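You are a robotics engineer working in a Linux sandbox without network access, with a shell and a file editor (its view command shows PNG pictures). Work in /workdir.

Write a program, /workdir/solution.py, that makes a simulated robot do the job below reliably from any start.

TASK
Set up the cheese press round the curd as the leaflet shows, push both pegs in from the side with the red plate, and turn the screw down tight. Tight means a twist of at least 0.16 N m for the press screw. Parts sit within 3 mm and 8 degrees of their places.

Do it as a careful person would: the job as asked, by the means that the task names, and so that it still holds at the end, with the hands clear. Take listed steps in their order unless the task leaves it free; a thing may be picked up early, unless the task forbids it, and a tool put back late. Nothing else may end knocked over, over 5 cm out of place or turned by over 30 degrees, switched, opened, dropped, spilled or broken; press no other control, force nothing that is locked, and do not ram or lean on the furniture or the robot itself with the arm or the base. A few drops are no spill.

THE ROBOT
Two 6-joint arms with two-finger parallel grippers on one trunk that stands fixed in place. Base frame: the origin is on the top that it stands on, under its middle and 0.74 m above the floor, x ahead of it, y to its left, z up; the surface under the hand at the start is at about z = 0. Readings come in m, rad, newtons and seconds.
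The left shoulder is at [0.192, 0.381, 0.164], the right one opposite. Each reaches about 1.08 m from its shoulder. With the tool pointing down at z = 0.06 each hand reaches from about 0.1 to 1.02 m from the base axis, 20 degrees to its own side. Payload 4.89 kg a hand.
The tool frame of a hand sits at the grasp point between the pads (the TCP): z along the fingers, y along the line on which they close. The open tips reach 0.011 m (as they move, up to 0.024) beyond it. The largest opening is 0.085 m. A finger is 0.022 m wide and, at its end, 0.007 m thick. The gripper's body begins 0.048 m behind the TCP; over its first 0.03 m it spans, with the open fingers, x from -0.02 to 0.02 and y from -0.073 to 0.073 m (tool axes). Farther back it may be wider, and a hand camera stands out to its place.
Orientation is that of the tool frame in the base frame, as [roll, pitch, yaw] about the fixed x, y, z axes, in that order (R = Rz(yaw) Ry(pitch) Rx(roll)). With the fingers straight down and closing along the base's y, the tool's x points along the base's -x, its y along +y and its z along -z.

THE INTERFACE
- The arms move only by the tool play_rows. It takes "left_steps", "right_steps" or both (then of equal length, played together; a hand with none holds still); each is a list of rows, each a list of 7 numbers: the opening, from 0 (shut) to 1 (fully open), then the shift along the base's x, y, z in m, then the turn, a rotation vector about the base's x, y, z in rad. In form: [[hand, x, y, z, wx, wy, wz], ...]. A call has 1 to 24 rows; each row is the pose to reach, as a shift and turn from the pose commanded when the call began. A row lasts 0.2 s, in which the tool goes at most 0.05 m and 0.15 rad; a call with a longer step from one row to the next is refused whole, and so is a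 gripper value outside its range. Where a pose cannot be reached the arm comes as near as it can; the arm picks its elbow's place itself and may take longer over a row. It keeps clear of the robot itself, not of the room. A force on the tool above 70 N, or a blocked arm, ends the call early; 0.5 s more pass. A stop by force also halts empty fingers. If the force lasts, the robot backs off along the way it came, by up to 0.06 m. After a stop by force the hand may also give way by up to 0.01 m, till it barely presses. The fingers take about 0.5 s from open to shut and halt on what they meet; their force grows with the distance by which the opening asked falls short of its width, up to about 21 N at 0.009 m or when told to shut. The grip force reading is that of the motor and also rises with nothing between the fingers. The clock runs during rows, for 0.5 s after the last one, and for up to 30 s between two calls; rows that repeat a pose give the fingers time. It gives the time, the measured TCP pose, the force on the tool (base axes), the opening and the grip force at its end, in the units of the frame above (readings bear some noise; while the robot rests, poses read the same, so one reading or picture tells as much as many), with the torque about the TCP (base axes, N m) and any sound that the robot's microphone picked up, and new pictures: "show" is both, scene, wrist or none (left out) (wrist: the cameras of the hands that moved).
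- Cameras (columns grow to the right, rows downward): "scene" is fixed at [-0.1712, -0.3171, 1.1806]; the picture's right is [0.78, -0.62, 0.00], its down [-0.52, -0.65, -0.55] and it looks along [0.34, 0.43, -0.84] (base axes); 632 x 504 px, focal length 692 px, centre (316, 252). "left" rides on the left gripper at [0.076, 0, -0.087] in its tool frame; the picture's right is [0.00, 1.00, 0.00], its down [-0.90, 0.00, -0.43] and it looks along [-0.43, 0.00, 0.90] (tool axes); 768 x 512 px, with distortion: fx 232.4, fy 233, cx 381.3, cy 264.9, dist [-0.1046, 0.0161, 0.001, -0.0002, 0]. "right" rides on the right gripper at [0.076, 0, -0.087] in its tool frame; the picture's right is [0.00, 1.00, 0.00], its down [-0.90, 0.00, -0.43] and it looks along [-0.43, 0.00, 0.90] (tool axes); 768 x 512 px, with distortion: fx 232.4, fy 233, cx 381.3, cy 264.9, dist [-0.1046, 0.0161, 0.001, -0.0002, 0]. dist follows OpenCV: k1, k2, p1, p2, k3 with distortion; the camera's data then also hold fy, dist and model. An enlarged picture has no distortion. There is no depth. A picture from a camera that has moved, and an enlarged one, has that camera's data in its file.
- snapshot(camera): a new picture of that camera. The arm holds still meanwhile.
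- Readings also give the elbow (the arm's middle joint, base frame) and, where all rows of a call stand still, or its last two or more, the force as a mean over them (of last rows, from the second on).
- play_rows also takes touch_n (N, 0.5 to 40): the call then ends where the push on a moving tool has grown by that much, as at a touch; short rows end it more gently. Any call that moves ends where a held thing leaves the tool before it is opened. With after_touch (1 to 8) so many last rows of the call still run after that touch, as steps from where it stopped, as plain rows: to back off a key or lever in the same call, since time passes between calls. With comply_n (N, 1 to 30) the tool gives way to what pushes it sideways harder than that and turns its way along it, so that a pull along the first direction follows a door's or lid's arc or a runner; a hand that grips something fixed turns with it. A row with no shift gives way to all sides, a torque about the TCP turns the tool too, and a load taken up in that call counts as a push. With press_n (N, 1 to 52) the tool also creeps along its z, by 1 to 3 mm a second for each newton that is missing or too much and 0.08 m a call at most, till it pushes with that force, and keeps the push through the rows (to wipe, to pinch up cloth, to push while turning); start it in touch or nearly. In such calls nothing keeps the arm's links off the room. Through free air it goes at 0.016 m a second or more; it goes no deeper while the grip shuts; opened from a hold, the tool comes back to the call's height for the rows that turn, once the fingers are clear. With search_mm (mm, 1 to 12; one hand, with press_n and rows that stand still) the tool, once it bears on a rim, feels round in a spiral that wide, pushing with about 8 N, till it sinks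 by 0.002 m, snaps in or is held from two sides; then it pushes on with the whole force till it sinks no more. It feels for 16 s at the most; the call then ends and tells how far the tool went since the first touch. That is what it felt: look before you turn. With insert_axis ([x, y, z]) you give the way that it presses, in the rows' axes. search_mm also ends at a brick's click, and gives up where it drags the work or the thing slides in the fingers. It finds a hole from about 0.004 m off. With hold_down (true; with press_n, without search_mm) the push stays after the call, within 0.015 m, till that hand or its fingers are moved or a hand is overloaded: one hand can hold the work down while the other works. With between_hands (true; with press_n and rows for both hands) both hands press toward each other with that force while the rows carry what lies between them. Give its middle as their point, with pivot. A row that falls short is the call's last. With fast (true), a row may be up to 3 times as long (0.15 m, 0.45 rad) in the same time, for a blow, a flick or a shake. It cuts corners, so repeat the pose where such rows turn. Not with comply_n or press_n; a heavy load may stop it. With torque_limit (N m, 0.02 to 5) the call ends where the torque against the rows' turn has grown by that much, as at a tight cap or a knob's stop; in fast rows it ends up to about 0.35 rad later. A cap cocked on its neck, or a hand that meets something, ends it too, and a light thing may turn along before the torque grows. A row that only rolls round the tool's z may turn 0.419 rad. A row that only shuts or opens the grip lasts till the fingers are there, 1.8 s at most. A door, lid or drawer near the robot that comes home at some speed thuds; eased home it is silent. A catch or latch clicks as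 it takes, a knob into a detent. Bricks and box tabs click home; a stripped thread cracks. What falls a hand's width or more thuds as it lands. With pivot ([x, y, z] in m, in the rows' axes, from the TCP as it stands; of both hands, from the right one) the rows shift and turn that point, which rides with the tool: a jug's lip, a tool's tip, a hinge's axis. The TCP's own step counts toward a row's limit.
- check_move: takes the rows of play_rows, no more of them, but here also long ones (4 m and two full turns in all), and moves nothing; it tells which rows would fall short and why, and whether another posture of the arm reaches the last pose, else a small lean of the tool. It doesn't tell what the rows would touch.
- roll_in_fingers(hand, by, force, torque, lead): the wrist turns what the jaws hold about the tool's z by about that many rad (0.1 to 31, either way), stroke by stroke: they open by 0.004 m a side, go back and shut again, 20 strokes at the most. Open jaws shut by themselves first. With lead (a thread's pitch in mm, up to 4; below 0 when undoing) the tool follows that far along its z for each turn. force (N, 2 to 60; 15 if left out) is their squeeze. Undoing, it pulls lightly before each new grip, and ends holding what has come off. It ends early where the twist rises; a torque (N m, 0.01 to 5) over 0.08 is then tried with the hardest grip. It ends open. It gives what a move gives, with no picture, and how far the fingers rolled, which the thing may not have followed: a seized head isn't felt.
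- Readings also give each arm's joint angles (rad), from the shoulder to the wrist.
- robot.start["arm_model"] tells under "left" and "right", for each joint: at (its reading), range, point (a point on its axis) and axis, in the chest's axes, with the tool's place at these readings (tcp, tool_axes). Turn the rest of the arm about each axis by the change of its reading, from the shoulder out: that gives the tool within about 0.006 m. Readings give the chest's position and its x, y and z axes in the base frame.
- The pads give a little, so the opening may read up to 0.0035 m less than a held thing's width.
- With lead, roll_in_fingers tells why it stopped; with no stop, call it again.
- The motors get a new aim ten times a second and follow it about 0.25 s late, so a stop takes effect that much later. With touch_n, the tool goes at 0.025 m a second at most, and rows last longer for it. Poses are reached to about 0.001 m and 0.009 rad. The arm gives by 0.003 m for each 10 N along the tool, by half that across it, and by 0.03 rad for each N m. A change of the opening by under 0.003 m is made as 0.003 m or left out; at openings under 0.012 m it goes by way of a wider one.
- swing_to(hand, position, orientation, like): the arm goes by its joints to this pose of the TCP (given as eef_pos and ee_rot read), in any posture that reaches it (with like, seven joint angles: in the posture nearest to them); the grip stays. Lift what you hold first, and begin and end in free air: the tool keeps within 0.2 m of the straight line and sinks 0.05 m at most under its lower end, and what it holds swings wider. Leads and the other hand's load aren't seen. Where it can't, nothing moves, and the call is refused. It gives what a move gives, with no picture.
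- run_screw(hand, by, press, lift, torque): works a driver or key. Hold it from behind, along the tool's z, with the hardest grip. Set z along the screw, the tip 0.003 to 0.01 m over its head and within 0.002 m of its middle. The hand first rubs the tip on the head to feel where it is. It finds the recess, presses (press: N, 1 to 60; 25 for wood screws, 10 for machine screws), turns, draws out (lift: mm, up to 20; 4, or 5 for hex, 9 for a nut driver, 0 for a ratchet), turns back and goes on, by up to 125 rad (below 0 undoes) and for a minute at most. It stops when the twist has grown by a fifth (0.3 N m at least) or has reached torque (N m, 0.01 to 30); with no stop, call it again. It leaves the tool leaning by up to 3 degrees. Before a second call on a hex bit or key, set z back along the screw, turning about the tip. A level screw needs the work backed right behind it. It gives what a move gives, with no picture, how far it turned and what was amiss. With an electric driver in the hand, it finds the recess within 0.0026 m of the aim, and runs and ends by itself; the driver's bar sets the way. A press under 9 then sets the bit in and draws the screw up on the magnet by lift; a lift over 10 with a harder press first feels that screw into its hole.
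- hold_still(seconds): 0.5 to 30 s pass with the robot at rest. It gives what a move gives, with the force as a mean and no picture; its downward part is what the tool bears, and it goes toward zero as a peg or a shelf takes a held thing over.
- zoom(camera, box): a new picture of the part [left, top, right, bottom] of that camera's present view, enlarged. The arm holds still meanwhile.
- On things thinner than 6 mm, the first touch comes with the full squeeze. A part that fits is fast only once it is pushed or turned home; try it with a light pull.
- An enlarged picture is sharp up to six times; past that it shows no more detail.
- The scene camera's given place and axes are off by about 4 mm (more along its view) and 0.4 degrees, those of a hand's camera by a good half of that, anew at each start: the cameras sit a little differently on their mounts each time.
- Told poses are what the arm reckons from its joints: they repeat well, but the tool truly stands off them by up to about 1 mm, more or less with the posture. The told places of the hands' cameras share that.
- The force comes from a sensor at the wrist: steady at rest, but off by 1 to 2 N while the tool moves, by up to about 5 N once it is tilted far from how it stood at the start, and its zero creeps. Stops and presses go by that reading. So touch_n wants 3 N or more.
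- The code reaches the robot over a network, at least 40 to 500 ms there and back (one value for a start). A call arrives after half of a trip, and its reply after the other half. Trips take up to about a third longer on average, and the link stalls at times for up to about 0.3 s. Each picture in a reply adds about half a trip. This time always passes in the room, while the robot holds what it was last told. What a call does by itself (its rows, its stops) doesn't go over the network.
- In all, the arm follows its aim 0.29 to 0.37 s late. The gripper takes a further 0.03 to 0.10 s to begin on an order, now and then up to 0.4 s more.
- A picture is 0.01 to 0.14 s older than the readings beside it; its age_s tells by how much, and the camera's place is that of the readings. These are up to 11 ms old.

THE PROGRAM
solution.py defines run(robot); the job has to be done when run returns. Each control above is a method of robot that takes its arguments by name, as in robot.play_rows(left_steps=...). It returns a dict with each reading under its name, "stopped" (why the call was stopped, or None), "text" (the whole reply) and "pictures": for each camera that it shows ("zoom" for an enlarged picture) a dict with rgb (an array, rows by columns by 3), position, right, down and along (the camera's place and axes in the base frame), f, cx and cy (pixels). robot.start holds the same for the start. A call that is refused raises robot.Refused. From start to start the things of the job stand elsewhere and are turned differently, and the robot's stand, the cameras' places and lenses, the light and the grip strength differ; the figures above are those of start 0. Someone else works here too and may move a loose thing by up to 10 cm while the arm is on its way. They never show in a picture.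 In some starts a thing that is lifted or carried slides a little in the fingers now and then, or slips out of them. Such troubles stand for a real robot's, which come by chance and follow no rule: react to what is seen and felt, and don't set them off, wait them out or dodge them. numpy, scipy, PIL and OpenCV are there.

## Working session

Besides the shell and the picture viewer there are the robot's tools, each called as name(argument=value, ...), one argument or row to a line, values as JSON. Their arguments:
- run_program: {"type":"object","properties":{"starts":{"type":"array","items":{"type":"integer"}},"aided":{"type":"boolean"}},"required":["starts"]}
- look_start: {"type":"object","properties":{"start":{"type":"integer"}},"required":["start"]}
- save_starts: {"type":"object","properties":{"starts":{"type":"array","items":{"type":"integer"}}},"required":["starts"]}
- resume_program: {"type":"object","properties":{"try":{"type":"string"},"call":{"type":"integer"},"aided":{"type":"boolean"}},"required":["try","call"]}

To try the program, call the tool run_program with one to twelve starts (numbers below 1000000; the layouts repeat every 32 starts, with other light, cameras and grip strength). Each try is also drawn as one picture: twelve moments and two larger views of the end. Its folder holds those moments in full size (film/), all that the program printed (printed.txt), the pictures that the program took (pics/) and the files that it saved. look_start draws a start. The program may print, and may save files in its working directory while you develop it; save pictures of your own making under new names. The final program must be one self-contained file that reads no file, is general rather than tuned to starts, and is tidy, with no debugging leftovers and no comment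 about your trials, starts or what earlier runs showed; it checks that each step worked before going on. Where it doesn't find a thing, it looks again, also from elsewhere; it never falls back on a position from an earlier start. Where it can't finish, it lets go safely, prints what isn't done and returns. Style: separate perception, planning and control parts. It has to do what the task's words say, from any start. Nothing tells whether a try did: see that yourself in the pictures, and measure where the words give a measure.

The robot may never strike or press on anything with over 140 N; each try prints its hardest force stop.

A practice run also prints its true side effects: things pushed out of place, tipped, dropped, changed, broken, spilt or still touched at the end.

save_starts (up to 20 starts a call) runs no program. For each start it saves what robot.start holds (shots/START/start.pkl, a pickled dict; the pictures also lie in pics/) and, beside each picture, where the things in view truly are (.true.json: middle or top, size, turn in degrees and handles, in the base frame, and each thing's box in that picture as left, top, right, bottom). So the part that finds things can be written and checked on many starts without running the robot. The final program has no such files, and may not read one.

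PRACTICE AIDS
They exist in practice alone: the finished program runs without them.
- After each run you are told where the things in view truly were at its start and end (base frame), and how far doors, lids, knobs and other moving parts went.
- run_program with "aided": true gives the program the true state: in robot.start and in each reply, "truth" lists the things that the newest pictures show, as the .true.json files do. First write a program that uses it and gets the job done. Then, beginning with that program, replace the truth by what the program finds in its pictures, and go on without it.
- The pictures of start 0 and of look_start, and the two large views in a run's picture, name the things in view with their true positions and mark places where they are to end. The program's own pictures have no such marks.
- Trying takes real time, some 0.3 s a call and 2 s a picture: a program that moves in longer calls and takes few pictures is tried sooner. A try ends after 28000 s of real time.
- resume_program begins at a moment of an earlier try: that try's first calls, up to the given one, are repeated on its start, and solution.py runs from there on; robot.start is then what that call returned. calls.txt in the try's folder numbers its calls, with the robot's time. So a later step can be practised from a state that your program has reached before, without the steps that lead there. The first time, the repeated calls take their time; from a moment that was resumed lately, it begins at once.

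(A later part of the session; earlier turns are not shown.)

```bash
cd /workdir && cat src/54_grasps.py src/55_places.py src/56_transfers.py
```

```text
# ======================================================================================
# Planning: grasps
# ======================================================================================

Grasp = namedtuple("Grasp", "T width gap cost")
Grasp.__doc__ = "The tool's pose in the part's frame, the width held, the gap on the way in, and a penalty."


def pinch(tip, approach, closing, width, cost):
    """Grasps with the finger tips at a point, with more or less play; lengths in millimetres."""
    T = frame(MM * np.asarray(tip, float) - finger_reach(width * MM) * approach, approach, np.cross(closing, approach))
    gaps = {min((width + 2 * play) * MM, FULL_GAP): extra for play, extra in ((2, 1.5), (3.5, 0.5), (9, 0.0))}
    return [Grasp(T, width * MM, gap, cost + extra) for gap, extra in gaps.items()]


def leaning(lowest, depth, width, tilts, closing=Y, up=Z, offset=0.0, cost=0.0):
    """Grasps across the line along `up`, leaning from it by the given degrees; the pads stay above `lowest`.

    A positive lean brings the camera's side of the hand down."""
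    across, found = np.cross(closing, up), []
    for tilt in np.radians(tilts):
        approach = np.sin(tilt) * across - np.cos(tilt) * up
        tip = (offset + depth * np.sin(tilt)) * across + (lowest + 11 * abs(np.sin(tilt))) * up
        found += pinch(tip, approach, closing, width, cost + abs(tilt))
    return found


def both_ways(grasps):
    return grasps + [grasp._replace(T=grasp.T @ turn(Z, np.pi)) for grasp in grasps]


def grasp_catalogue(kind):
    slight, wide = (0, -20, 20), (0, -20, 20, -45, 45, -65, 65)
    if kind == "dish":
        wall = unit([0, 7.6, 22])
        return both_ways([grasp for t in np.radians([0, -15, 15, -30, 30]) for grasp in pinch(
            np.array([0, 52.4, 11.5]) + 11 * abs(np.sin(t)) * wall, np.sin(t) * X - np.cos(t) * wall, np.cross(wall, X), 4.7, abs(t))])
    if kind == "drainer":
        return leaning(10, 4, 75.5, (0,)) + leaning(8.5, 4, 75.5, (-7, 7), cost=0.2) + leaning(7, 5, 75.5, (-15, 15, -30, 30), cost=0.6)
    if kind == "post":
        return [grasp for closing, tenon, shank in ((Y, 20, 30), (X, 18, 28)) for grasp in
                leaning(153, 18, tenon, slight + (-40, 40), closing)
                + leaning(104, 9, shank, (-45, 45, -60, 60, -80, 80), closing, cost=0.3)
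                + leaning(76, 9, shank, (-60, 60, -80, 80), closing, cost=0.6)]
    if kind == "beam":
        return [grasp for lowest, offset in itertools.product((4, 13), (0, -35, 35)) for grasp in
                leaning(lowest, 8, 36, slight + (-40, 40), offset=offset, cost=abs(offset) / 70 + (lowest - 4) / 20)
                ] + leaning(24.3, 0, 28, (0,), cost=3.0)
    if kind == "peg":
        heads = [grasp for tilt, offset in ((0, 57), (-20, 55.5), (-40, 52), (20, 57), (40, 55)) for grasp in
                 leaning(-5, 5, 15.6, (tilt,), X, Y, offset)]
        heads += leaning(-2, 5, 15.6, (0, -20), X, Y, 54, cost=1.5) + leaning(-2.5, 3, 7.6, (0, -25, 25), X, Y, 32, cost=2.0)
        return [g._replace(T=g.T @ turn(Z, np.pi)) for g in heads] + [g._replace(cost=g.cost + 0.8) for g in heads]
    if kind == "screw":
        return [grasp for tilt, cost in ((0, 0), (45, 0), (30, 0.3), (60, 0.2), (75, 0.4), (-75, 0.8))
                for approach in [np.sin(np.radians(tilt)) * X - np.cos(np.radians(tilt)) * Z]
                for grasp in pinch(80 * Z + 8 * approach, approach, Y, 51.8, cost)] + both_ways(
                    pinch([7, 0, 50], X, Y, 11.8, 1.0) + pinch([5, 0, 33], X, Y, 11.8, 1.4)
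                    + pinch([-12, 0, 80], X, Z, 15, 2.0))
    if kind == "curd":
        return [grasp for tilt in (0, -6, 6, -12, 12, -30) for grasp in leaning(15.5, 4, 56, (tilt,), cost=abs(tilt) / 10)]
    lowest, depth, width = {"hoop": (24, 12, 66.8), "follower": (13, 8, 22), "block": (5, 8, 39.6)}[kind]
    return leaning(lowest, depth, width, wide)


@lru_cache(None)
def grasps_for(kind):
    """The grasps in which nothing of the hand but its fingers touches the part, the plainest first."""
    def fits(grasp):
        spheres = hand_spheres(round(grasp.width / MM))
        spheres = spheres[spheres[:, 4] > 2 * MM]
        return (BODIES[kind].depth(apply(grasp.T, spheres[:, :3])) > spheres[:, 3] + 1.5 * MM).all()

    return sorted(filter(fits, grasp_catalogue(kind)), key=lambda grasp: grasp.cost)
# ======================================================================================
# Planning: where the parts belong
# ======================================================================================

Place = namedtuple("Place", "T way entry side")
Place.__doc__ = "A part's goal pose, and the way it moves into it and from how far; `side` is None for a spot on the table."

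Fit = namedtuple("Fit", "entry play slack pushes")
Fit.__doc__ = """How a part goes in: its travel (mm), the room for opening the fingers (mm), how far short of home it
may be let go (mm), and the pushes to try on it (N)."""

FITS = {"dish": Fit(10, 3.7, 2, (4,)), "drainer": Fit(10, 1.7, 2, (4, 7)), "curd": Fit(18, 4, 3, ()),
        "hoop": Fit(41, 4, 2, (4, 7)), "follower": Fit(21, 4, 2.5, (4,)), "block": Fit(17, 4, 2.5, (4, 7)),
        "post": Fit(29, 8, 2, (4, 9, 16)), "beam": Fit(53, 6, 2, (4, 8, 14)), "peg": Fit(42, 4, 22, (5,)),
        "screw": Fit(50, 4, 24, (4, 8))}

# For each part on the press's axis: the part that centres it, and its height over that part in millimetres.
STACK = {"dish": ("base", 36), "drainer": ("dish", 3.8), "curd": ("drainer", 5), "hoop": ("drainer", 5),
         "follower": ("hoop", 36), "block": ("follower", 21.3), "screw": ("beam", -16.3)}


def supports_of(scene, kind, side):
    """The parts besides the base that settle where a part has to go."""
    if kind == "peg":
        return [scene.fitted("post", side), scene.fitted("beam")]
    return [] if kind in ("dish", "post", "beam") else [scene.fitted(STACK[kind][0])]


def place_of(scene, kind, side=0):
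    """Where a part belongs in the press as it stands."""
    base, supports, way = scene.base.T, supports_of(scene, kind, side), -Z
    if kind == "post":
        T = base @ shift(side * POST_SPAN, 0, BASE_TOP - POST_FOOT)
    elif kind == "beam":
        T = base @ shift((BASE_TOP - POST_FOOT + POST_SHOULDER) * Z)
    elif kind == "peg":
        post, beam = supports
        hole, way = apply(post.T, POST_HOLE * Z), unit(beam.T[:3, 1] * [1, 1, 0])
        to_beam_side = (apply(beam.T, [side * POST_SPAN, -BEAM_SIDE, 0]) - hole) @ way
        T = frame(hole + (to_beam_side + PEG_SHAFT) * way, -way, base[:3, 0])
    else:
        T = frame(apply(supports[0].T if supports else base, STACK[kind][1] * MM * Z), Z, base[:3, 0])
    return Place(T, way, FITS[kind].entry * MM, side)


def open_places(scene, kind):
    return [place_of(scene, kind, side) for side in ((-1, 1) if KIT.count(kind) > 1 else (0,)) if not scene.fitted(kind, side)]


def next_kind(scene):
    """The kind of part that the leaflet calls for next, or None once all are in."""
    return next((kind for kind in KIT[1:] if not all(part.fitted for part in scene.of_kind(kind))), None)


def misfit(kind, T, place):
    """How a part at the pose T stands off a place: short of home along the way in, across that way, and in angle."""
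    middle = BODIES[kind].middle
    offset = apply(place.T, middle) - apply(T, middle)
    short = offset @ place.way
    axes = (2, 0) if kind in FOLDS else (2,)
    angle = max(angle_between(T[:3, a] * (np.sign(T[:3, a] @ place.T[:3, a]) if a == 0 or kind in ("curd", "hoop") else 1),
                              place.T[:3, a]) for a in axes)
    return short, np.linalg.norm(offset - short * place.way), angle


def seat(scene, part):
    """Books a part as fitted if it sits in one of its open places; tells whether it does."""
    kind = part.kind
    for place in open_places(scene, kind):
        short, across, angle = misfit(kind, part.T, place)
        if (-(0.014 if kind == "screw" else 6 * MM) < short < (FITS[kind].slack + 0.5) * MM
                and across < (1.6 * MM if kind in ("dish", "curd") else 2.5 * MM) and angle < np.radians(6)):
            if kind not in ("peg", "screw"):
                aside = (part.middle - apply(place.T, part.body.middle)) * [1, 1, 0]
                part.T = shift(aside * (kind in STACK)) @ place.T
            part.fitted, part.side = True, place.side
            return True
    return False


def table_places(scene, thing, near):
    """Places on the bare table where a thing could be set down, the roomiest and nearest first."""
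    spots = np.array(list(itertools.product(np.arange(0.1, 0.52, 0.02), np.arange(-0.5, scene.left_edge - 0.08, 0.02), [0.01])))
    room = np.min([scene.distance(spots, 0.25, [thing])] + [capsule.depth(spots) - 0.03 for capsule in scene.stand], 0)
    merit = np.minimum(room, thing.body.radius + 0.06) - 0.1 * np.linalg.norm(spots - near * [1, 1, 0], axis=1)
    merit -= np.maximum(0.29 - np.min([np.linalg.norm((spots - base)[:, :2], axis=1) for base in scene.bases], 0), 0)
    for _ in range(6):
        spot = spots[np.argmax(merit)]
        merit[np.linalg.norm(spots - spot, axis=1) < 0.09] = -1
        for rest in rests_of(thing.kind)[:-1 if thing.kind == "peg" else None]:
            if thing.kind in ("peg", "screw") and rest[2, 2] > 0.99:
                continue
            for yaw in np.arange(1 if abs(rest[2, 2]) > 0.99 and thing.kind not in FOLDS else 8) * 3 * np.pi / 4:
                T = shift(*spot[:2], 0) @ turn(Z, yaw) @ rest
                if scene.distance(apply(T, skin_of(thing.kind)[0][::5]), 0.03, [thing]).min() > 0.015:
                    yield Place(T, -Z, 0.008, None)
# ======================================================================================
# Planning: which hand takes which part, and how
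# ======================================================================================

STANDOFF, LIFT, HOVER = 0.075, 0.06, 0.02
STROKE = 5 * np.pi / 3

Transfer = namedtuple("Transfer", "cost arm thing grasp tool place parking")


def slide(poses, directions, distances):
    """For each pose, the poses shifted along its direction by the distances."""
    moved = np.repeat(poses[:, None], len(distances), 1)
    moved[..., :3, 3] += np.asarray(distances)[:, None] * np.reshape(directions, (-1, 1, 3))
    return moved


def best_tool(arm, tools, checks, leeway=0.0):
    """The cost and index of the best of the tool poses; each check is a mover and the lines it must pass."""
    room = np.where(tools[:, 2, 2] < 0.1, 1.0, -1.0)
    for mover, lines, credit in checks:
        live = room >= 0
        if live.any():
            found = mover.room_on(lines[live], leeway)
            room[live] = np.minimum(room[live], np.where(found < 0, found, found + credit))
    q = arm.kinematics.solve(tools)
    strain = (0.03 * np.abs(q[:, 5]) + 2 * np.maximum(np.abs(q[:, 5]) - 2.6, 0) + np.maximum(0.7 - q[:, 2], 0)
              + 0.5 * np.minimum(np.abs(q[:, 5] - arm.joints[5]), 0.3))
    crowding = 1.5 * (1 - np.clip(room / 0.012, 0, 1)) ** 2
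    cost = np.where(room < 0, np.inf, crowding + strain + 0.8 * (1 + tools[:, 2, 2]) + 0.5 * np.abs(tools[:, 2, 1]))
    return cost.min(), int(np.argmin(cost))


def grasp_frame(thing):
    """A thing's pose, less the roll of a round thing that lies on its side."""
    T = thing.T
    return frame(T[:3, 3], T[:3, 2], Z) if thing.kind not in FOLDS and abs(T[2, 2]) < 0.9 else T


def best_pick(arm, thing, grasp):
    """The cost of the best way for an arm to take a thing with a grasp, and the tool's pose for it."""
    tools = grasp_frame(thing) @ symmetries(thing.kind) @ grasp.T
    tools = tools[(tools[:, 2, 2] < -0.35) & (np.abs(tools[:, 2, 1]) < 0.4)]
    if not len(tools):
        return np.inf, None
    cost, best = best_tool(arm, tools, [
        (arm.mover(grasp.gap, None, [thing]), slide(tools, -tools[:, :3, 2], np.linspace(0, STANDOFF, 7)), 0),
        (arm.mover(grasp.width, None, [thing]), tools[:, None], 0),
        (arm.mover(grasp.width, Load(thing, inverse(grasp.T))), slide(tools, Z, np.linspace(LIFT, 0.025, 4)), 0.004)])
    return cost, tools[best]


def released_gap(kind, width):
    return min(width + 2 * FITS[kind].play * MM, FULL_GAP)


def best_place(arm, load, width, place):
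    """The cost of the best way to bring a load to its place, and the turn of the part's own that goes with it.

    A load that is already in the hand never sits quite as planned, and so gets some leeway."""
    turns = symmetries(load.thing.kind)
    tools = place.T @ turns @ inverse(load.T)
    opened = arm.mover(released_gap(load.thing.kind, width), None, [load.thing])
    cost, best = best_tool(arm, tools, [
        (opened, slide(tools, -tools[:, :3, 2], np.linspace(0, STANDOFF, 6)), 0),
        (arm.mover(width, None, [load.thing]), slide(tools, -place.way, np.linspace(0, place.entry, 5)), 0),
        (arm.mover(width, load), slide(tools, -place.way, [place.entry + HOVER]), 0.004)], 2.5 * MM * (load is arm.load))
    return cost, turns[best]


def plan_transfer(arms, things, places, failed=()):
    """The best way of taking one of the things to one of the places, or None; `failed` ones cost more."""
    best = None
    for grasp in grasps_for(things[0].kind):
        if best and grasp.cost > best.cost - 0.6:
            break
        for arm, thing in itertools.product(arms, things):
            cost, tool = best_pick(arm, thing, grasp)
            cost += grasp.cost + sum(0.4 + 0.8 * (t.grasp.T is grasp.T) + 0.8 * np.allclose(t.parking, arm.other.planned_parking)
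                                     for t in failed if t.arm is arm and t.thing is thing)
            for place in places:
                if cost < (best.cost if best else np.inf):
                    far = distance(tool, place.T) + np.linalg.norm(place.T[:2, 3] - arm.kinematics.base[:2])
                    total = cost + 0.3 * far + best_place(arm, Load(thing, inverse(grasp.T)), grasp.width, place)[0]
                    if total < (best.cost if best else np.inf):
                        best = Transfer(total, arm, thing, grasp, tool, place, arm.other.planned_parking)
    return best


@contextmanager
def imagined(thing, T):
    """Within this, a thing is taken to be somewhere else, or nowhere."""
    true, thing.T = thing.T, T
    try:
        yield
    finally:
        thing.T = true


def can_pick(arms, thing):
    return any(np.isfinite(best_pick(arm, thing, grasp)[0]) for grasp in grasps_for(thing.kind) for arm in arms)


def plan_staging(arms, scene, thing, helps, failed):
    """A transfer of a thing to a spot on the table such that `helps()` is then true, or None."""
    if can_pick(arms, thing):
        for spot in table_places(scene, thing, (thing.middle + scene.base.middle) / 2):
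            transfer = plan_transfer(arms, [thing], [spot], failed)
            if transfer:
                with imagined(thing, spot.T):
                    if helps():
                        return transfer
    return None


def plan_step(rig, kind, failed):
    """The next transfer towards fitting a part of this kind: into the press, to a handier spot, or of what is in its way."""
    scene, arms = rig.scene, rig.arms
    loose = scene.loose()
    things, places = [part for part in loose if part.kind == kind], open_places(scene, kind)

    def direct():
        return plan_transfer(arms, things, places, failed)

    def staged():
        return next(filter(None, (plan_staging(arms, scene, thing, direct, failed) for thing in things)), None)

    def cleared():
        def free():
            return any(can_pick(arms, thing) for thing in things)

        def gap_to(blocker):
            return min(np.linalg.norm(blocker.middle - thing.middle) for thing in things + [scene.base])

        helps = direct if free() else free
        for blocker in sorted((part for part in loose if part not in things), key=gap_to)[:5]:
            with imagined(blocker, None):
                blocks = helps()
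            transfer = blocks and plan_staging(arms, scene, blocker, helps, failed)
            if transfer:
                return transfer
        return None

    options = []
    for extra, plan in ((0.0, direct), (3.5, staged), (7.0, cleared)):
        for further, pans in ((0.0, Arm.PARKING), (2.5, Arm.PARKING_FAR_OUT)):
            if things and all(cost > extra + further + 1 for cost, _ in options):
                with rig.arms_parked(pans):
                    transfer = plan()
                options += [(transfer.cost + extra + further, transfer)] if transfer else []
    return min(options, key=lambda option: option[0])[1] if options else None


def best_hand(rig, plan):
    """The arm for which `plan(arm)`, a cost and a tool pose, comes out best, with that pose and the other arm's parking."""
    for pans in (Arm.PARKING, Arm.PARKING_FAR_OUT):
        with rig.arms_parked(pans):
            options = [(*plan(arm), arm, arm.other.planned_parking) for arm in rig.arms]
        cost, tool, arm, parking = min(options, key=lambda option: option[0] + 0.5 * distance(option[1], option[2].tool))
        if np.isfinite(cost):
            return arm, tool, parking
    return None


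def best_push(arm, peg, way):
    """The cost of the best pose in which the shut finger tips meet the head of a peg that is home, and that pose."""
    head = apply(place_of(arm.rig.scene, "peg", peg.side).T, PEG_LENGTH * Z) - 2 * MM * Z
    tools = []
    for tilt, side in itertools.product(np.radians([15, 35, 0, 55]), (1, -1)):
        R = frame((0, 0, 0), np.sin(tilt) * way - np.cos(tilt) * Z, -side * way)
        tools.append(shift(head - apply(R, [-side * 0.011, 0, finger_reach(0)])) @ R)
    tools, mover = np.array(tools), arm.mover(0, None, [peg])
    behind = shift(-(FITS["peg"].slack + 6) * MM * way) @ tools
    cost, best = best_tool(arm, tools, [(mover, slide(tools, -way, np.linspace(0, 0.03, 4)), 0),
                                                   (mover, slide(behind, -tools[:, :3, 2], np.linspace(0, STANDOFF, 5)), 0)])
    return cost, tools[best]


def knob_pose(screw, orientation):
    """The tool's pose, turned as given, in which the pads lie beside the screw's knob."""
    return pose(orientation[:3, :3], apply(screw.T, (SCREW_KNOB + 0.009) * Z))


def best_knob_grip(arm, screw, gap):
    """The cost of turning the screw's knob from above with this arm, and the tool's pose at the start of a stroke."""
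    tools = knob_pose(screw, TOOL_DOWN) @ symmetries("screw")
    roll = np.nan_to_num(arm.kinematics.solve(tools)[:, 5] * arm.kinematics.mirror[1], nan=np.pi)
    room = arm.mover(gap, None, [screw]).room_on(slide(tools, Z, np.linspace(-0.01, STANDOFF, 6)))
    free = np.sum((room >= 0) & (np.abs(roll) < STROKE / 2 + 0.14)) > 20
    return 0.0 if free else np.inf, tools[np.argmin(np.abs(roll + STROKE / 2))]
```

```bash
cd /workdir && cat src/60_arm.py src/70_looking.py
```

```text
# ======================================================================================
# Control: the arms
# ======================================================================================


class Trouble(Exception):
    """A step did not go as planned; `where` is the spot that wants a new look."""

    def __init__(self, what, where=None):
        super().__init__(what)
        self.where = where


class OutOfReach(Trouble):
    """The robot would not take an arm where it was asked to go."""


class Unfinished(Exception):
    """The job can't be brought to its end."""


class Arm:
    """One arm with its gripper and camera. `aim` is the pose that its last command leads to."""

    # Angles of the first joint that take the arm out of the other one's way, the best first.
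    PARKING = (-1.0, -1.3, -0.7, -0.4, -0.1, 0.2, 0.6)
    PARKING_FAR_OUT = (-2.15, -1.9, -1.6, -1.3, 0.3, 0.6)

    def __init__(self, rig, name):
        self.rig, self.name = rig, name
        self.kinematics = Kinematics(rig.state["arm_model"][name], rig.state["chest position"])
        self.camera = Camera(rig.state["pictures"][name])
        self.aim, self.opening = self.tool, FULL_GAP
        self.load, self.first_hold = None, None
        self.planned_parking = None

    def reading(self, what):
        return np.array(self.rig.state[f"{self.name}_{what}"], float)

    @property
    def tool(self):
        return pose(Rotation.from_euler("xyz", self.reading("ee_rot")).as_matrix(), self.reading("eef_pos"))

    @property
    def joints(self):
        limits = self.kinematics.limits
        return np.clip(self.reading("joint angles")[Kinematics.JOINTS], limits[:, 0] + 1e-3, limits[:, 1] - 1e-3)

    @property
    def gap(self):
        return float(self.reading("finger_gap"))

    @property
    def other(self):
        return next(arm for arm in self.rig.arms if arm is not self)

    def capsules(self, q=None):
        """The links and the hand's bulk as capsules."""
        q = self.joints if q is None else q
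        T = self.kinematics.forward(q)
        hand = [((0, 0, -0.15), (0, 0, -0.1), 0.043), ((0, -0.045, -0.07), (0, 0.045, -0.07), 0.03),
                ((0, -0.04, -0.01), (0, 0.04, -0.01), 0.03), ((-0.04, 0, -0.1), (0.085, 0, -0.1), 0.028)]
        rods = arm_capsules(self.kinematics, q) + [(apply(T, a), apply(T, b), r) for a, b, r in hand]
        return [Capsule(*rod, OTHER_BERTH) for rod in rods]

    def mover(self, gap, load, ignore=()):
        """This arm in the scene, with the other one where it stands or is about to be parked."""
        return Mover(self.rig.scene, self.kinematics, gap, load, ignore, self.other.capsules(self.other.planned_parking))

    def play(self, poses, **options):
        """One call through these poses; gives why it stopped, or None."""
        rows = [[min(max(self.opening / FULL_GAP, 0.0), 1.0), *(T[:3, 3] - self.aim[:3, 3]), *rotvec_between(self.aim, T)]
                for T in poses]
        settles = len(poses) > 1 and poses[-1] is poses[-2] and distance(self.aim, poses[-1]) > 1.5 * MM
        stopped = self.rig.call("play_rows", **{f"{self.name}_steps": np.array(rows).tolist()}, **options)["stopped"]
        if not stopped and not close_to(self.tool, poses[-1], 0.012, 0.1):
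            stopped = "fell short"
        self.aim = self.tool if stopped else blend(poses[-1], self.tool, 0.6 * settles)
        return stopped

    def follow(self, legs, speed=1.0, **options):
        """Goes along legs of closely spaced poses, pausing at their ends; tells whether a touch ended it."""
        rows, last = [], self.aim
        for leg in legs:
            poses = [T for A, B in zip([last] + list(leg), leg) for T in line(A, B, 0.005 * speed, 0.02 * speed)]
            for T, after in zip(poses, poses[1:]):
                if (distance(last, after) > 0.044 * speed
                        or np.linalg.norm(rotvec_between(last, after)) > 0.135 * min(2 * speed, 1)):
                    rows.append(T)
                    last = T
            last = poses[-1]
            rows += [last, last]
        while rows:
            count = next(n for n in range(min(len(rows), 24), 0, -1)
                         if all(np.linalg.norm(rotvec_between(self.aim, T)) < 2.8 for T in rows[:n]))
            way, rows = [self.aim] + rows[:count], rows[count:]
            stopped = self.play(way[1:], **options)
            unsteady = stopped and "left the tool" in stopped
            if unsteady:
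                self.grip(self.opening)
            if self.load and self.gap < 2 * MM:
                raise self.lost()
            if stopped and "as much as was asked" in stopped:
                return True
            if unsteady:
                raise Trouble(f"the {self.name} hand's grip was unsteady")
            if stopped:
                where = self.tool[:3, 3]
                self.retrace(way)
                if stopped == "fell short":
                    raise OutOfReach(f"the {self.name} arm could not go all the way")
                raise Trouble(f"the {self.name} arm was stopped: {stopped}", where)
        return False

    def retrace(self, way):
        """Goes a few centimetres back along a way on which the arm was stopped."""
        way = way[:1] + [T for A, B in zip(way, way[1:]) for T in line(A, B, 0.01, 0.05)]
        reached = int(np.argmin([distance(T, self.aim) + 0.1 * np.linalg.norm(rotvec_between(T, self.aim)) for T in way]))
        back = way[max(reached - 5, 0):reached + 1][::-1]
        self.play((line(self.aim, back[0], 0.02, 0.1) + back[1:])[:24])

    def go(self, T, speed=1.0, **options):
        return self.follow([[T]], speed, **options)

    def lost(self):
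        """Notes that the load has left the hand."""
        thing, where = self.load.thing, apply(self.tool @ self.load.T, self.load.thing.body.middle)
        thing.held, self.load = False, None
        return Trouble(f"the {thing.kind} slipped out of the {self.name} hand", where)

    def grip(self, opening):
        """Sets the opening and waits for the fingers; a soft thing that gives way may end a call early."""
        self.opening = opening
        for _ in range(3):
            if not self.play([self.aim] * 3):
                break

    def route_to(self, T):
        q, mover = self.kinematics.solve(T), self.mover(self.gap, self.load)
        return mover.route(self.joints, q) if mover.room(q)[0] > -2 * MM else None

    def travel(self, T, speed=1.0):
        """Goes to a pose by a free route; tells whether it got there."""
        legs = self.route_to(T)
        if legs is not None:
            legs = [list(self.kinematics.chain(leg)["tool"][1:]) for leg in legs] or [[T]]
            with suppress(OutOfReach):
                self.follow(legs[:-1] + [legs[-1][:-1] + [T]], speed)
                return True
        return False

    def move_to(self, T, speed=1.0):
        if not self.travel(T, speed):
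            raise Trouble(f"the {self.name} arm found no free route")

    def withdraw(self):
        """Backs the hand out of a tight spot, the way that gains most room without touching anything."""
        ways = [Z, -self.aim[:3, 2]] + ([(self.aim @ self.load.T)[:3, 2]] if self.load and self.load.thing.kind == "peg" else [])
        lines = slide(np.array([self.aim] * len(ways)), np.array(ways), np.linspace(0, STANDOFF, 11))
        rooms = self.mover(self.gap, self.load).room(self.kinematics.solve(lines.reshape(-1, 4, 4))).reshape(len(ways), -1)
        merit = np.where(np.cumprod(rooms > min(rooms[0, 0], 0) - 2.5 * MM, 1), np.minimum(rooms, 0.02), -1.0)
        merit += 0.05 * np.minimum(rooms.min(1, keepdims=True), 0)
        way, step = np.unravel_index(np.argmax(merit), merit.shape)
        if step:
            with suppress(OutOfReach):
                self.go(lines[way, step], 0.12, touch_n=10)

    def parking(self, pans=PARKING):
        """The best posture out of the way that this arm can get to."""
        mover = Mover(self.rig.scene, self.kinematics, self.gap, self.load)
        for pan, (far, high) in itertools.product(pans, ((0.33, 0.42), (0.2, 0.45))):
            q = self.kinematics.from_polar(np.array([[pan, far, high, 0, 0, 0]]))[0]
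            if mover.room(q)[0] > 0 and mover.route(self.joints, q, (0.0,), thorough=False) is not None:
                return q
        return self.joints

    def park(self, q=None):
        """Makes way for the other arm; tells whether it could."""
        q = self.parking() if q is None else q
        return np.abs(q - self.joints).max() < 0.03 or self.travel(self.kinematics.forward(q))

    def view(self, picture):
        screens = [(capsule, np.eye(4)) for capsule in self.rig.scene.stand]
        for arm in self.rig.arms:
            capsules = arm.capsules()
            screens += [(capsule, np.eye(4)) for capsule in (capsules[:4] if arm is self else capsules[:8] + capsules[10:])]
            screens.append((gripper_body(round(arm.gap / MM)), arm.tool))
        return View(picture, self.camera, self.tool @ CAMERA_MOUNT, {arm.name: arm.tool for arm in self.rig.arms}, screens)

    def look(self, points=None, margin=0.008):
        """A view from the hand's camera: enlarged round the points, or else of all that lies clear of the fingers."""
        if points is not None:
            points = np.vstack([points + s * margin * axis for axis in np.eye(3) for s in (-1, 1)])
            points = apply(inverse(self.tool @ CAMERA_MOUNT), points)
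        picture = self.rig.robot.zoom(camera=self.name, box=self.camera.box_round(points))["pictures"]["zoom"]
        if points is None:
            self.camera.learn_table(picture["rgb"])
        return self.view(picture)


class Rig:
    """The robot: its latest readings, both arms and the scene before it."""

    def __init__(self, robot):
        self.robot, self.state = robot, dict(robot.start)
        self.arms = [Arm(self, name) for name in ("left", "right")]
        self.scene = Scene([arm.kinematics.base for arm in self.arms])

    def call(self, control, **arguments):
        try:
            reply = getattr(self.robot, control)(**arguments)
        except self.robot.Refused as refusal:
            raise Trouble(f"a move was refused: {refusal}") from refusal
        self.state.update(reply)
        return reply

    @contextmanager
    def arms_parked(self, pans):
        """Within this, each arm is planned as if the other one had made way."""
        for arm, q in [(arm, arm.parking(pans)) for arm in self.arms]:
            arm.planned_parking = q
        try:
            yield
        finally:
            for arm in self.arms:
                arm.planned_parking = None
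# ======================================================================================
# Control: moving the cameras to look
# ======================================================================================

# Postures from which an arm's camera covers its half of the table: pan, the wrist's reach, and the hand's pitch.
SURVEY = ((0.85, 0.27, 0.0), (0.5, 0.38, 0.1), (0.15, 0.44, 0.15), (0.15, 0.2, 0.0), (-0.45, 0.4, 0.15),
          (-0.75, 0.17, 0.0), (-1.35, 0.24, 0.0))
SECOND_SURVEY = ((0.7, 0.4, 0.3), (0.55, 0.15, -0.3), (0.3, 0.3, -0.4), (-0.15, 0.42, -0.1), (-0.3, 0.25, -0.4),
                 (-0.9, 0.35, -0.2), (-1.25, 0.17, -0.4))


def facing(direction, yaw):
    """The tool's orientation in which its camera sees along a direction, clear of the fingers."""
    return frame((0, 0, 0), direction, [np.cos(yaw), np.sin(yaw), 0]) @ turn(X, -0.33) @ inverse(CAMERA_MOUNT)


def travel_to_any(arm, tools):
    """Goes to the first of the poses that the arm can take with room to spare; tells whether there was one."""
    tools = np.array(tools)
    q = arm.kinematics.solve(tools)
    out_from_column = np.linalg.norm((arm.kinematics.chain(q)["knuckle"] - arm.kinematics.base)[:, :2], axis=1)
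    easy = (arm.mover(arm.gap, arm.load).room(q) > 0.012) & (np.abs(q[:, 0]) < 1.7) & (out_from_column > 0.22)
    return any(arm.travel(T) for T in tools[easy][:3])


def go_to_viewpoint(arm, target, far, tilt, azimuth, yaw=0.0):
    """Goes to see a target from about this side; the angles count from the direction in which the arm reaches."""
    heading = np.arctan2(*(target - arm.kinematics.base)[1::-1])
    ahead, wanted = apply(turn(Z, heading), X), apply(turn(Z, heading + azimuth) @ turn(Y, tilt), Z)
    return travel_to_any(arm, [
        shift(target + (far + more) * unit(wanted + lean * ahead)) @ facing(-wanted - lean * ahead, heading - np.pi / 2 + yaw + twist)
        for lean, more, twist in itertools.product((0, -0.4, 0.4, -0.8), (0, 0.07), (0, -0.6, 0.6, -1.3, 1.3))])


def look_at_shoulder(arm, pan):
    """Views of the table round the arm's column, where its shoulder will swing, taken with the first joint at `pan`."""
    kinematics, views = arm.kinematics, []
    for far in (0.42, 0.22):
        chain = {name: v[0] for name, v in kinematics.chain(kinematics.from_polar(np.array([[pan, far, 0.45, 0, 0, 0]]))).items()}
        sight = kinematics.base * [1, 1, 0] + 0.2 * chain["side"] + 0.08 * chain["link"] - chain["knuckle"]
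        turns = [facing(sight, np.arctan2(chain["link"][1], chain["link"][0]) + yaw) for yaw in (-1.57, -0.8, -2.4)]
        if travel_to_any(arm, [pose(R[:3, :3], chain["knuckle"] + kinematics.hand * R[:3, 2]) for R in turns]):
            views.append(arm.look())
    return views


def survey_with(arm, postures):
    kinematics, views = arm.kinematics, []
    for pan, far, pitch in postures:
        if arm.travel(kinematics.forward(kinematics.from_polar(np.array([[pan, far, 0.42, 0, 0, pan]]))[0]) @ turn(Y, pitch)):
            views.append(arm.look())
    return views


def survey(rig, postures):
    """Views of the whole table."""
    views = []
    for arm in sorted(rig.arms, key=lambda arm: -arm.joints[0]):
        arm.other.park()
        views += survey_with(arm, postures[::1 if arm.joints[0] > -0.3 else -1])
    return views


def first_survey(rig):
    """Views of the whole table, taken so that no shoulder swings before standing posts have been looked for."""
    scene, views = rig.scene, [arm.look() for arm in rig.arms]
    pans = {arm: arm.joints[0] for arm in rig.arms}
    early = views + [view for arm in rig.arms for view in look_at_shoulder(arm, pans[arm])]
    scene.find(scene.of_kind("post"), early, 0.45)
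    for arm in sorted(rig.arms, key=lambda arm: -pans[arm]):
        arm.other.park()
        for pan in np.arange(pans[arm] + 0.7, 0.6, 0.7):
            early += look_at_shoulder(arm, pan)
            scene.find(scene.of_kind("post"), early, 0.45)
        views += survey_with(arm, SURVEY)
    return views


def look_round(rig, spot, radius=0.2):
    """Views of a spot and what lies round it, from several sides."""
    spot, views = np.array([*spot[:2], min(spot[2], 0.1)]), []
    points = spot + radius * np.array([X, -X, Y, -Y])
    for arm in sorted(rig.arms, key=lambda arm: abs(np.linalg.norm(spot - arm.kinematics.base) - 0.45)):
        if len(views) < 3:
            arm.other.park()
            for tilt, azimuth in ((0.5, 1.6), (0.0, 0.0), (0.5, -1.6), (0.45, np.pi)):
                if go_to_viewpoint(arm, spot, 0.38, tilt, azimuth):
                    views.append(arm.look(points))
    return views


def look_again(rig, spot):
    """Brings the scene up to date round a spot, and over the whole table if a part is then missing."""
    scene = rig.scene
    views = look_round(rig, spot)
    scene.review(views, np.maximum(spot - [0.3, 0.3, 1], scene.LOW), np.minimum(spot + [0.3, 0.3, 1], scene.HIGH))
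    if scene.missing():
        search_table(rig, views)


def search_table(rig, views):
    """Looks over the whole table, twice if need be, for what is missing; `views` are still valid ones."""
    for postures in (SURVEY, SECOND_SURVEY):
        views = views + survey(rig, postures)
        rig.scene.review(views)
        if not rig.scene.missing():
            break
    rig.scene.map_rest(views)


def calibrate(arm):
    """Finds how the arm's camera truly sits, from views of the base from all round and of its own finger pads."""
    scene = arm.rig.scene
    arm.other.park()
    for _ in range(2):
        views = []
        for far, tilt, azimuth, yaw in ((0.27, 0.05, 0, 1.5), (0.3, 0.55, -1.6, 0), (0.3, 0.55, 1.6, 0), (0.27, 0.05, 0, -1.5)):
            if go_to_viewpoint(arm, scene.base.middle, far, tilt, azimuth, yaw):
                views.append(arm.look(scene.base.corners, 0.012))
        pads = arm.look(corners_of(OPEN_PADS, arm.tool), 0.003)
        pads.screens = []
        if len(views) < 2 or scene.calibrate(arm.camera, arm.name, views + [pads]):
            return
        look_again(arm.rig, scene.base.middle)


def explore(rig):
    """Finds the kit and all else on the table, and calibrates the cameras."""
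    scene, views = rig.scene, first_survey(rig)
    scene.take_stock(views)
    if scene.missing():
        views += survey(rig, SECOND_SURVEY)
        scene.take_stock(views)
    if scene.base.T is None:
        raise Unfinished("the base was not found")
    for arm in sorted(rig.arms, key=lambda arm: -arm.joints[0]):
        calibrate(arm)
    for thing in scene.known([scene.base]):
        scene.refit(thing, nearest_views(views, thing.kind, thing.T, scene.scenery([thing])), 0.004)
```

```bash
cd /workdir && cat src/80_skills.py src/90_main.py
```

```text
# ======================================================================================
# Control: handling the parts
# ======================================================================================

CURD_GAP, KNOB_GAP = 0.051, 0.066

# Twists of the press screw in N m: where it begins to bear, and what it is tightened to.
SNUG, TIGHT = 0.08, 0.26


def carrying_speed(arm):
    return 0.4 if arm.load.thing.kind == "curd" else 0.7


def observe(arm, thing):
    """Looks at a loose thing from where the hand is, and for it if it isn't where it was."""
    scene, views = arm.rig.scene, [arm.look(thing.corners, 0.012)]
    if scene.refit(thing, views, least=SURE) < SURE and not scene.relocate(thing, views + [arm.look()]):
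        where, thing.T = thing.middle, None
        raise Trouble(f"the {thing.kind} is not where it was seen", where)


def approach(arm, thing, grasp, tool):
    """Brings the open fingers round a thing, looking at it on the way."""
    arm.grip(grasp.gap)
    for _ in range(3):
        hold = inverse(grasp_frame(thing)) @ tool
        arm.move_to(tool @ shift(0, 0, -STANDOFF))
        observe(arm, thing)
        if close_to(grasp_frame(thing) @ hold, tool, 4 * MM, 0.07):
            arm.go(grasp_frame(thing) @ hold @ shift(0, 0, -0.035), 0.4)
            observe(arm, thing)
            if close_to(grasp_frame(thing) @ hold, tool, 5 * MM, 0.09):
                tool = grasp_frame(thing) @ hold
                arm.go(tool @ shift(0, 0, -0.028), 0.3)
                if arm.go(tool, 0.08, touch_n=5) and distance(arm.tool, tool) > 2.5 * MM:
                    raise Trouble(f"the fingers met something beside the {thing.kind}", thing.middle)
                return
            arm.withdraw()
        cost, tool = best_pick(arm, thing, grasp)
        if not np.isfinite(cost):
            break
    raise Trouble(f"the {thing.kind} has to be taken another way")


def take(arm, thing, grasp, tool):
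    """Picks a thing up and measures how it sits in the hand."""
    approach(arm, thing, grasp, tool)
    held, where = inverse(arm.tool) @ thing.T, thing.middle
    arm.grip(CURD_GAP if thing.kind == "curd" else 0.0)
    if thing.kind != "curd" and not -4 * MM < arm.gap - grasp.width < 3 * MM:
        arm.grip(grasp.gap)
        raise Trouble(f"the fingers did not shut on the {thing.kind} as they should", where)
    if thing.kind == "post" and abs(arm.gap - grasp.width) > 1.1 * MM:
        held = held @ tipped(90, Z)
    arm.load, arm.first_hold = Load(thing, held), held
    thing.T, thing.held = None, True
    start = arm.aim
    if arm.go(shift(0.014 * Z) @ start, 0.1, touch_n=12):
        arm.go(start, 0.1, touch_n=12)
        let_go(arm)
        raise Trouble(f"the {thing.kind} is caught on something", where)
    arm.go(shift(LIFT * Z) @ start, 0.4)
    measure_load(arm, [look_at_load(arm)])


def look_at_load(arm):
    return arm.look(apply(arm.tool @ arm.load.T, skin_of(arm.load.thing.kind)[0][::7]))


def measure_load(arm, views):
    """Updates how the load sits in the hand, from views taken where the hand is now."""
    thing = arm.load.thing
    sighting = fit_held(thing.kind, arm.tool @ arm.first_hold, arm.tool, arm.gap, views, arm.rig.scene.scenery())
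    if max(sighting.score, sighting.support - 0.3) < 0.4:
        raise arm.lost() if thing.kind == "curd" else Trouble(f"the {thing.kind} has shifted in the hand")
    arm.load = Load(thing, inverse(arm.tool) @ sighting.T)
    if not close_to(arm.load.T, arm.first_hold, 3 * MM, 0.05):
        arm.first_hold = arm.load.T


def sight_place(arm, place):
    """Measures the load and the press afresh; gives the place as it then turns out."""
    scene, thing = arm.rig.scene, arm.load.thing
    skin = skin_of(thing.kind)[0][::7]
    points = apply(arm.tool @ arm.load.T, skin)
    leading = points[points @ place.way > (points @ place.way).max() - 0.03]
    views = [arm.look(np.vstack([leading, leading + (place.T[:3, 3] - (arm.tool @ arm.load.T)[:3, 3]) / 2]), 0.012),
             arm.look(np.vstack([points, scene.base.corners]))]
    measure_load(arm, views)
    if place.side is None:
        return place
    load = [(thing.body, arm.tool @ arm.load.T)]
    if scene.refit(scene.base, views, 0.003, load=load, least=0.85) < 0.85:
        if not scene.relocate_press(views + [arm.look()], load):
            raise Trouble("the base is not where it was seen", scene.base.middle)
    for support in supports_of(scene, thing.kind, place.side):
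        scene.refit(support, views, 0.0015, 0.5, load)
    return place_of(scene, thing.kind, place.side)


def tool_for(arm, place, spin, back):
    """The tool's pose that holds the load `back` short of its place."""
    return shift(-back * place.way) @ place.T @ spin @ inverse(arm.load.T)


def hover(arm, place):
    """Carries the load to just before its place; gives that place as last seen, and the load's turn in it."""
    for _ in range(4):
        cost, spin = best_place(arm, arm.load, arm.gap, place)
        if not np.isfinite(cost):
            break
        arm.move_to(tool_for(arm, place, spin, place.entry + HOVER), carrying_speed(arm))
        place = sight_place(arm, place)
        if close_to(tool_for(arm, place, spin, place.entry + HOVER), arm.aim, 8 * MM, 0.08):
            return place, spin
    raise Trouble(f"the {arm.load.thing.kind} can't be brought to its place as it is held")


def push_in(arm, place, spin, aside):
    """Moves the load into its place, harder if it sticks; gives how far short of home it ends."""
    kind = arm.load.thing.kind
    arm.go(shift(aside) @ tool_for(arm, place, spin, place.entry - 2 * MM), 0.2)
    if kind == "curd":
        arm.go(tool_for(arm, place, spin, 0.7 * MM), 0.08)
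    beyond = MM if kind == "peg" else 7 * MM
    for force in FITS[kind].pushes if place.side is not None else FITS[kind].pushes[:1]:
        arm.go(shift(aside) @ tool_for(arm, place, spin, -beyond), 0.05, touch_n=force)
        if misfit(kind, arm.tool @ arm.load.T, place)[0] < 1.5 * MM:
            break
    return misfit(kind, arm.tool @ arm.load.T, place)[0]


def let_go(arm, spin=np.eye(4)):
    """Opens the fingers and draws the hand back."""
    thing, held = arm.load
    thing.T, thing.held, arm.load = arm.tool @ held @ inverse(spin), False, None
    arm.grip(released_gap(thing.kind, CURD_WIDTH if thing.kind == "curd" else arm.gap))
    arm.go(arm.aim @ shift(0, 0, -0.025), 0.15)
    arm.go(arm.aim @ shift(0, 0, 0.025 - STANDOFF), 0.4)


def deliver(arm, place):
    """Takes the load to its place, lets go, and checks by eye how it sits."""
    scene, thing = arm.rig.scene, arm.load.thing
    for attempt in range(5):
        place, spin = hover(arm, place)
        clear = arm.aim
        arm.go(tool_for(arm, place, spin, place.entry), 0.3)
        place = sight_place(arm, place)
        if close_to(tool_for(arm, place, spin, place.entry), arm.aim, 4 * MM, 0.05):
            aside = place.T[:3, :3] @ apply(turn(Z, 2.1 * attempt), 0.7 * MM * X) * (attempt > 1)
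            if push_in(arm, place, spin, aside) < (FITS[thing.kind].slack * MM if place.side is not None else 0.01):
                break
        arm.go(shift(((clear - arm.aim)[:3, 3] @ place.way) * place.way) @ arm.aim, 0.1)
    else:
        raise Trouble(f"the {thing.kind} would not go into its place")
    let_go(arm, np.eye(4) if thing.kind == "screw" else spin)
    seen = scene.refit(thing, [arm.look(thing.corners)], 0.003, 1.5) > DOUBTFUL
    if not seen or (place.side is not None and not seat(scene, thing)):
        raise Trouble(f"the {thing.kind} does not seem to sit right", thing.middle)


def set_aside(arm):
    """Puts the load down on a free spot of the table, or else on what lies under it; gives where it then is."""
    thing = arm.load.thing
    for place in table_places(arm.rig.scene, thing, arm.tool[:3, 3]):
        cost, spin = best_place(arm, arm.load, arm.gap, place)
        if np.isfinite(cost) and arm.travel(tool_for(arm, place, spin, place.entry + HOVER), carrying_speed(arm)):
            break
    height = lowest_point(thing.kind, arm.tool @ arm.load.T)
    with suppress(OutOfReach):
        arm.go(shift((0.7 * MM - height if thing.kind == "curd" else -0.02 - height) * Z) @ arm.aim, 0.08, touch_n=4)
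    let_go(arm)
    return thing.middle


def peg_gap(scene, peg):
    return misfit("peg", peg.T, place_of(scene, "peg", peg.side))[0]


def push_home(rig, peg):
    """Pushes a peg's head up to the beam with the shut fingers."""
    scene = rig.scene
    way = place_of(scene, "peg", peg.side).way
    chosen = best_hand(rig, lambda arm: best_push(arm, peg, way))
    if not chosen:
        raise Trouble("no hand can get behind the peg")
    arm, tool, parking = chosen
    arm.other.park(parking)
    arm.grip(0.0)
    behind = shift(-(peg_gap(scene, peg) + 6 * MM) * way) @ tool
    arm.move_to(behind @ shift(0, 0, -0.05))
    arm.go(behind, 0.2)
    arm.go(shift(1.5 * MM * way) @ tool, 0.03, touch_n=4)
    arm.go(behind, 0.2)
    arm.go(behind @ shift(0, 0, -STANDOFF), 0.4)
    peg.T = shift(peg_gap(scene, peg) * way) @ peg.T
    check_peg(arm, peg)


def check_peg(arm, peg):
    scene = arm.rig.scene
    views = [arm.look(peg.corners, 0.025)]
    for thing in supports_of(scene, "peg", peg.side):
        scene.refit(thing, views, 0.002, 0.3)
    if scene.refit(peg, views, 0.003, 0.5) < DOUBTFUL:
        raise Trouble("a peg is not where it was put", peg.middle)


def screw_gap(scene):
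    """How far the screw's tip stands over the pressure block."""
    block = scene.fitted("block")
    return scene.fitted("screw").T[2, 3] - apply(block.T, block.body.high[2] * Z)[2]


def check_screw(arm, screw):
    scene, beam = arm.rig.scene, arm.rig.scene.fitted("beam")
    views = [arm.look(screw.corners), arm.look(beam.corners)]
    if min(scene.refit(beam, views, 0.002, 0.5), scene.refit(screw, views, 0.002, 3)) < DOUBTFUL:
        raise Trouble("the screw is not where it was put", screw.middle)


def wind(arm, screw):
    """Grips the knob and turns it through a stroke; tells whether it came tight.

    The arm overruns a stop by torque, so near the end the knob is turned in small steps, with the twist read after each."""
    def screwed(angle):
        return shift(-angle * SCREW_PITCH / (2 * np.pi) * Z) @ start @ turn(Z, angle)

    start, first_roll, zero = arm.aim, arm.joints[5], arm.reading("moment")[2]
    arm.grip(0.0)
    angle, twist, small_steps = 0.0, 0.0, 4
    for _ in range(120):
        if twist > TIGHT or angle > STROKE - 0.02 or not 0.042 < arm.gap < 0.054:
            break
        if small_steps > 0 or twist > SNUG:
            angles, small_steps = [angle + 0.03] * 3, small_steps - 1
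            stopped = arm.play([screwed(a) for a in angles])
        else:
            angles = np.minimum(np.arange(angle, STROKE, 0.1)[:24] + 0.1, STROKE)
            stopped = arm.play([screwed(a) for a in angles], torque_limit=SNUG)
        angle, twist = angles[-1], arm.reading("moment")[2] - zero
        if stopped:
            angle, small_steps = abs(arm.joints[5] - first_roll), 12
    arm.grip(KNOB_GAP)
    screw.T = screwed(angle) @ inverse(start) @ screw.T
    if twist > TIGHT:
        return True
    if angle < STROKE - 0.02:
        raise Trouble("the fingers could not turn the screw's knob", screw.middle)
    arm.follow([[screwed(angle) @ turn(Z, -back) for back in np.linspace(0, angle, 4)]])
    return False


def tighten(rig):
    """Turns the screw down till it resists with the twist TIGHT."""
    scene, screw = rig.scene, rig.scene.fitted("screw")
    chosen = best_hand(rig, lambda arm: best_knob_grip(arm, screw, KNOB_GAP))
    if not chosen:
        raise Trouble("no hand can get at the screw")
    arm, tool, parking = chosen
    arm.other.park(parking)
    arm.grip(KNOB_GAP)
    arm.move_to(shift(STANDOFF * Z) @ tool)
    check_screw(arm, screw)
    tool = knob_pose(screw, tool)
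    arm.go(shift(0.03 * Z) @ tool, 0.3)
    if arm.go(tool, 0.08, touch_n=5):
        raise Trouble("the fingers met the screw's knob", screw.middle)
    strokes = int((max(screw_gap(scene), 0) + 4 * MM) / (SCREW_PITCH * STROKE / (2 * np.pi))) + 1
    tight = any(wind(arm, screw) for _ in range(strokes))
    arm.go(shift(STANDOFF * Z) @ arm.aim, 0.3)
    check_screw(arm, screw)
    if not tight:
        raise Trouble("the screw did not come tight", screw.middle)
    if screw_gap(scene) > 3 * MM:
        raise Trouble("the screw is stuck above the block", screw.middle)
# ======================================================================================
# The job
# ======================================================================================


class Job:
    """Works through the leaflet, always doing what the state of the press calls for next."""

    PATIENCE = 8

    def __init__(self, rig):
        self.rig, self.scene = rig, rig.scene
        self.transfer, self.failed, self.doubtful = None, [], []
        self.troubles, self.pushes = Counter(), Counter()
        self.explored = self.tight = False

    def remaining(self):
        """What is still to be done, in words."""
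        todo = [f"the {part.kind} is not fitted" for part in self.scene.parts[1:] if not part.fitted]
        todo += ["a peg is not pushed home" for _ in self.loose_pegs(2.2 * MM)]
        return todo + ["the screw is not tight"] * (not self.tight)

    def loose_pegs(self, gap):
        return [peg for peg in self.scene.of_kind("peg")
                if peg.fitted and all(supports_of(self.scene, "peg", peg.side)) and peg_gap(self.scene, peg) > gap]

    def carry_out(self):
        while self.remaining() or self.doubtful:
            try:
                self.recover()
                self.step()
            except Trouble as trouble:
                self.note(trouble)

    def note(self, trouble):
        print(f"trouble: {trouble}")
        kind = next_kind(self.scene)
        self.troubles[kind] += 1
        if self.troubles[kind] > self.PATIENCE * max(KIT.count(kind), 1):
            raise Unfinished(str(trouble))
        self.failed += [self.transfer] * (self.transfer is not None)
        self.doubtful += [trouble.where] * (trouble.where is not None and self.explored)

    def recover(self):
        """After a trouble: frees the hands, then looks again where there is doubt."""
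        transfer, self.transfer = self.transfer, None
        for arm in self.rig.arms:
            if transfer or self.doubtful:
                arm.withdraw()
            if arm.load and transfer and not self.doubtful and sum(t is transfer for t in self.failed) < 2 and transfer.place.side is not None:
                self.transfer = transfer
                measure_load(arm, [look_at_load(arm)])
                deliver(arm, place_of(self.scene, transfer.thing.kind, transfer.place.side))
                self.transfer = None
            elif arm.load:
                self.doubtful.append(set_aside(arm))
        while self.doubtful:
            look_again(self.rig, self.doubtful.pop())

    def step(self):
        scene, kind = self.scene, next_kind(self.scene)
        pegs = [peg for peg in self.loose_pegs(2.2 * MM if self.tight else 1.2 * MM) if self.pushes[peg] < 5]
        if any(seat(scene, part) for part in scene.loose() if part.kind == kind):
            return
        if not self.explored:
            explore(self.rig)
            self.explored = True
        elif pegs:
            self.pushes[pegs[0]] += 1
            self.tight = False
            push_home(self.rig, pegs[0])
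        elif kind:
            self.fetch(kind)
        elif not self.tight:
            tighten(self.rig)
            self.tight = True
            self.doubtful.append(scene.fitted("beam").middle)
        elif self.remaining():
            raise Unfinished("a peg would not go in further")

    def fetch(self, kind):
        """Makes one transfer towards fitting a part of this kind."""
        if not any(part.kind == kind for part in self.scene.loose()):
            search_table(self.rig, [])
        parts = [part for part in self.scene.loose() if part.kind == kind]
        if not parts:
            raise Unfinished(f"the {kind} was not found")
        self.transfer = transfer = plan_step(self.rig, kind, self.failed)
        if not transfer:
            raise Trouble(f"no way was found to take the {kind}", parts[0].middle)
        transfer.arm.other.park(transfer.parking)
        take(transfer.arm, transfer.thing, transfer.grasp, transfer.tool)
        deliver(transfer.arm, transfer.place)
        if kind == "peg" and transfer.thing.fitted:
            check_peg(transfer.arm, transfer.thing)
        if kind == "screw" and transfer.thing.fitted:
            self.doubtful.append(self.scene.fitted("beam").middle)
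        self.transfer = None

    def leave(self):
        """Puts down whatever is still held and takes both hands clear."""
        for arm in self.rig.arms:
            with suppress(Trouble):
                arm.withdraw()
                if arm.load:
                    set_aside(arm)
        for arm in self.rig.arms:
            with suppress(Trouble):
                arm.park()


def run(robot):
    job = Job(Rig(robot))
    try:
        job.carry_out()
    except (Trouble, Unfinished) as reason:
        print(f"giving up: {reason}")
    job.leave()
    print("not done: " + "; ".join(job.remaining()) if job.remaining() else "the press is set up, pegged and tight")
```

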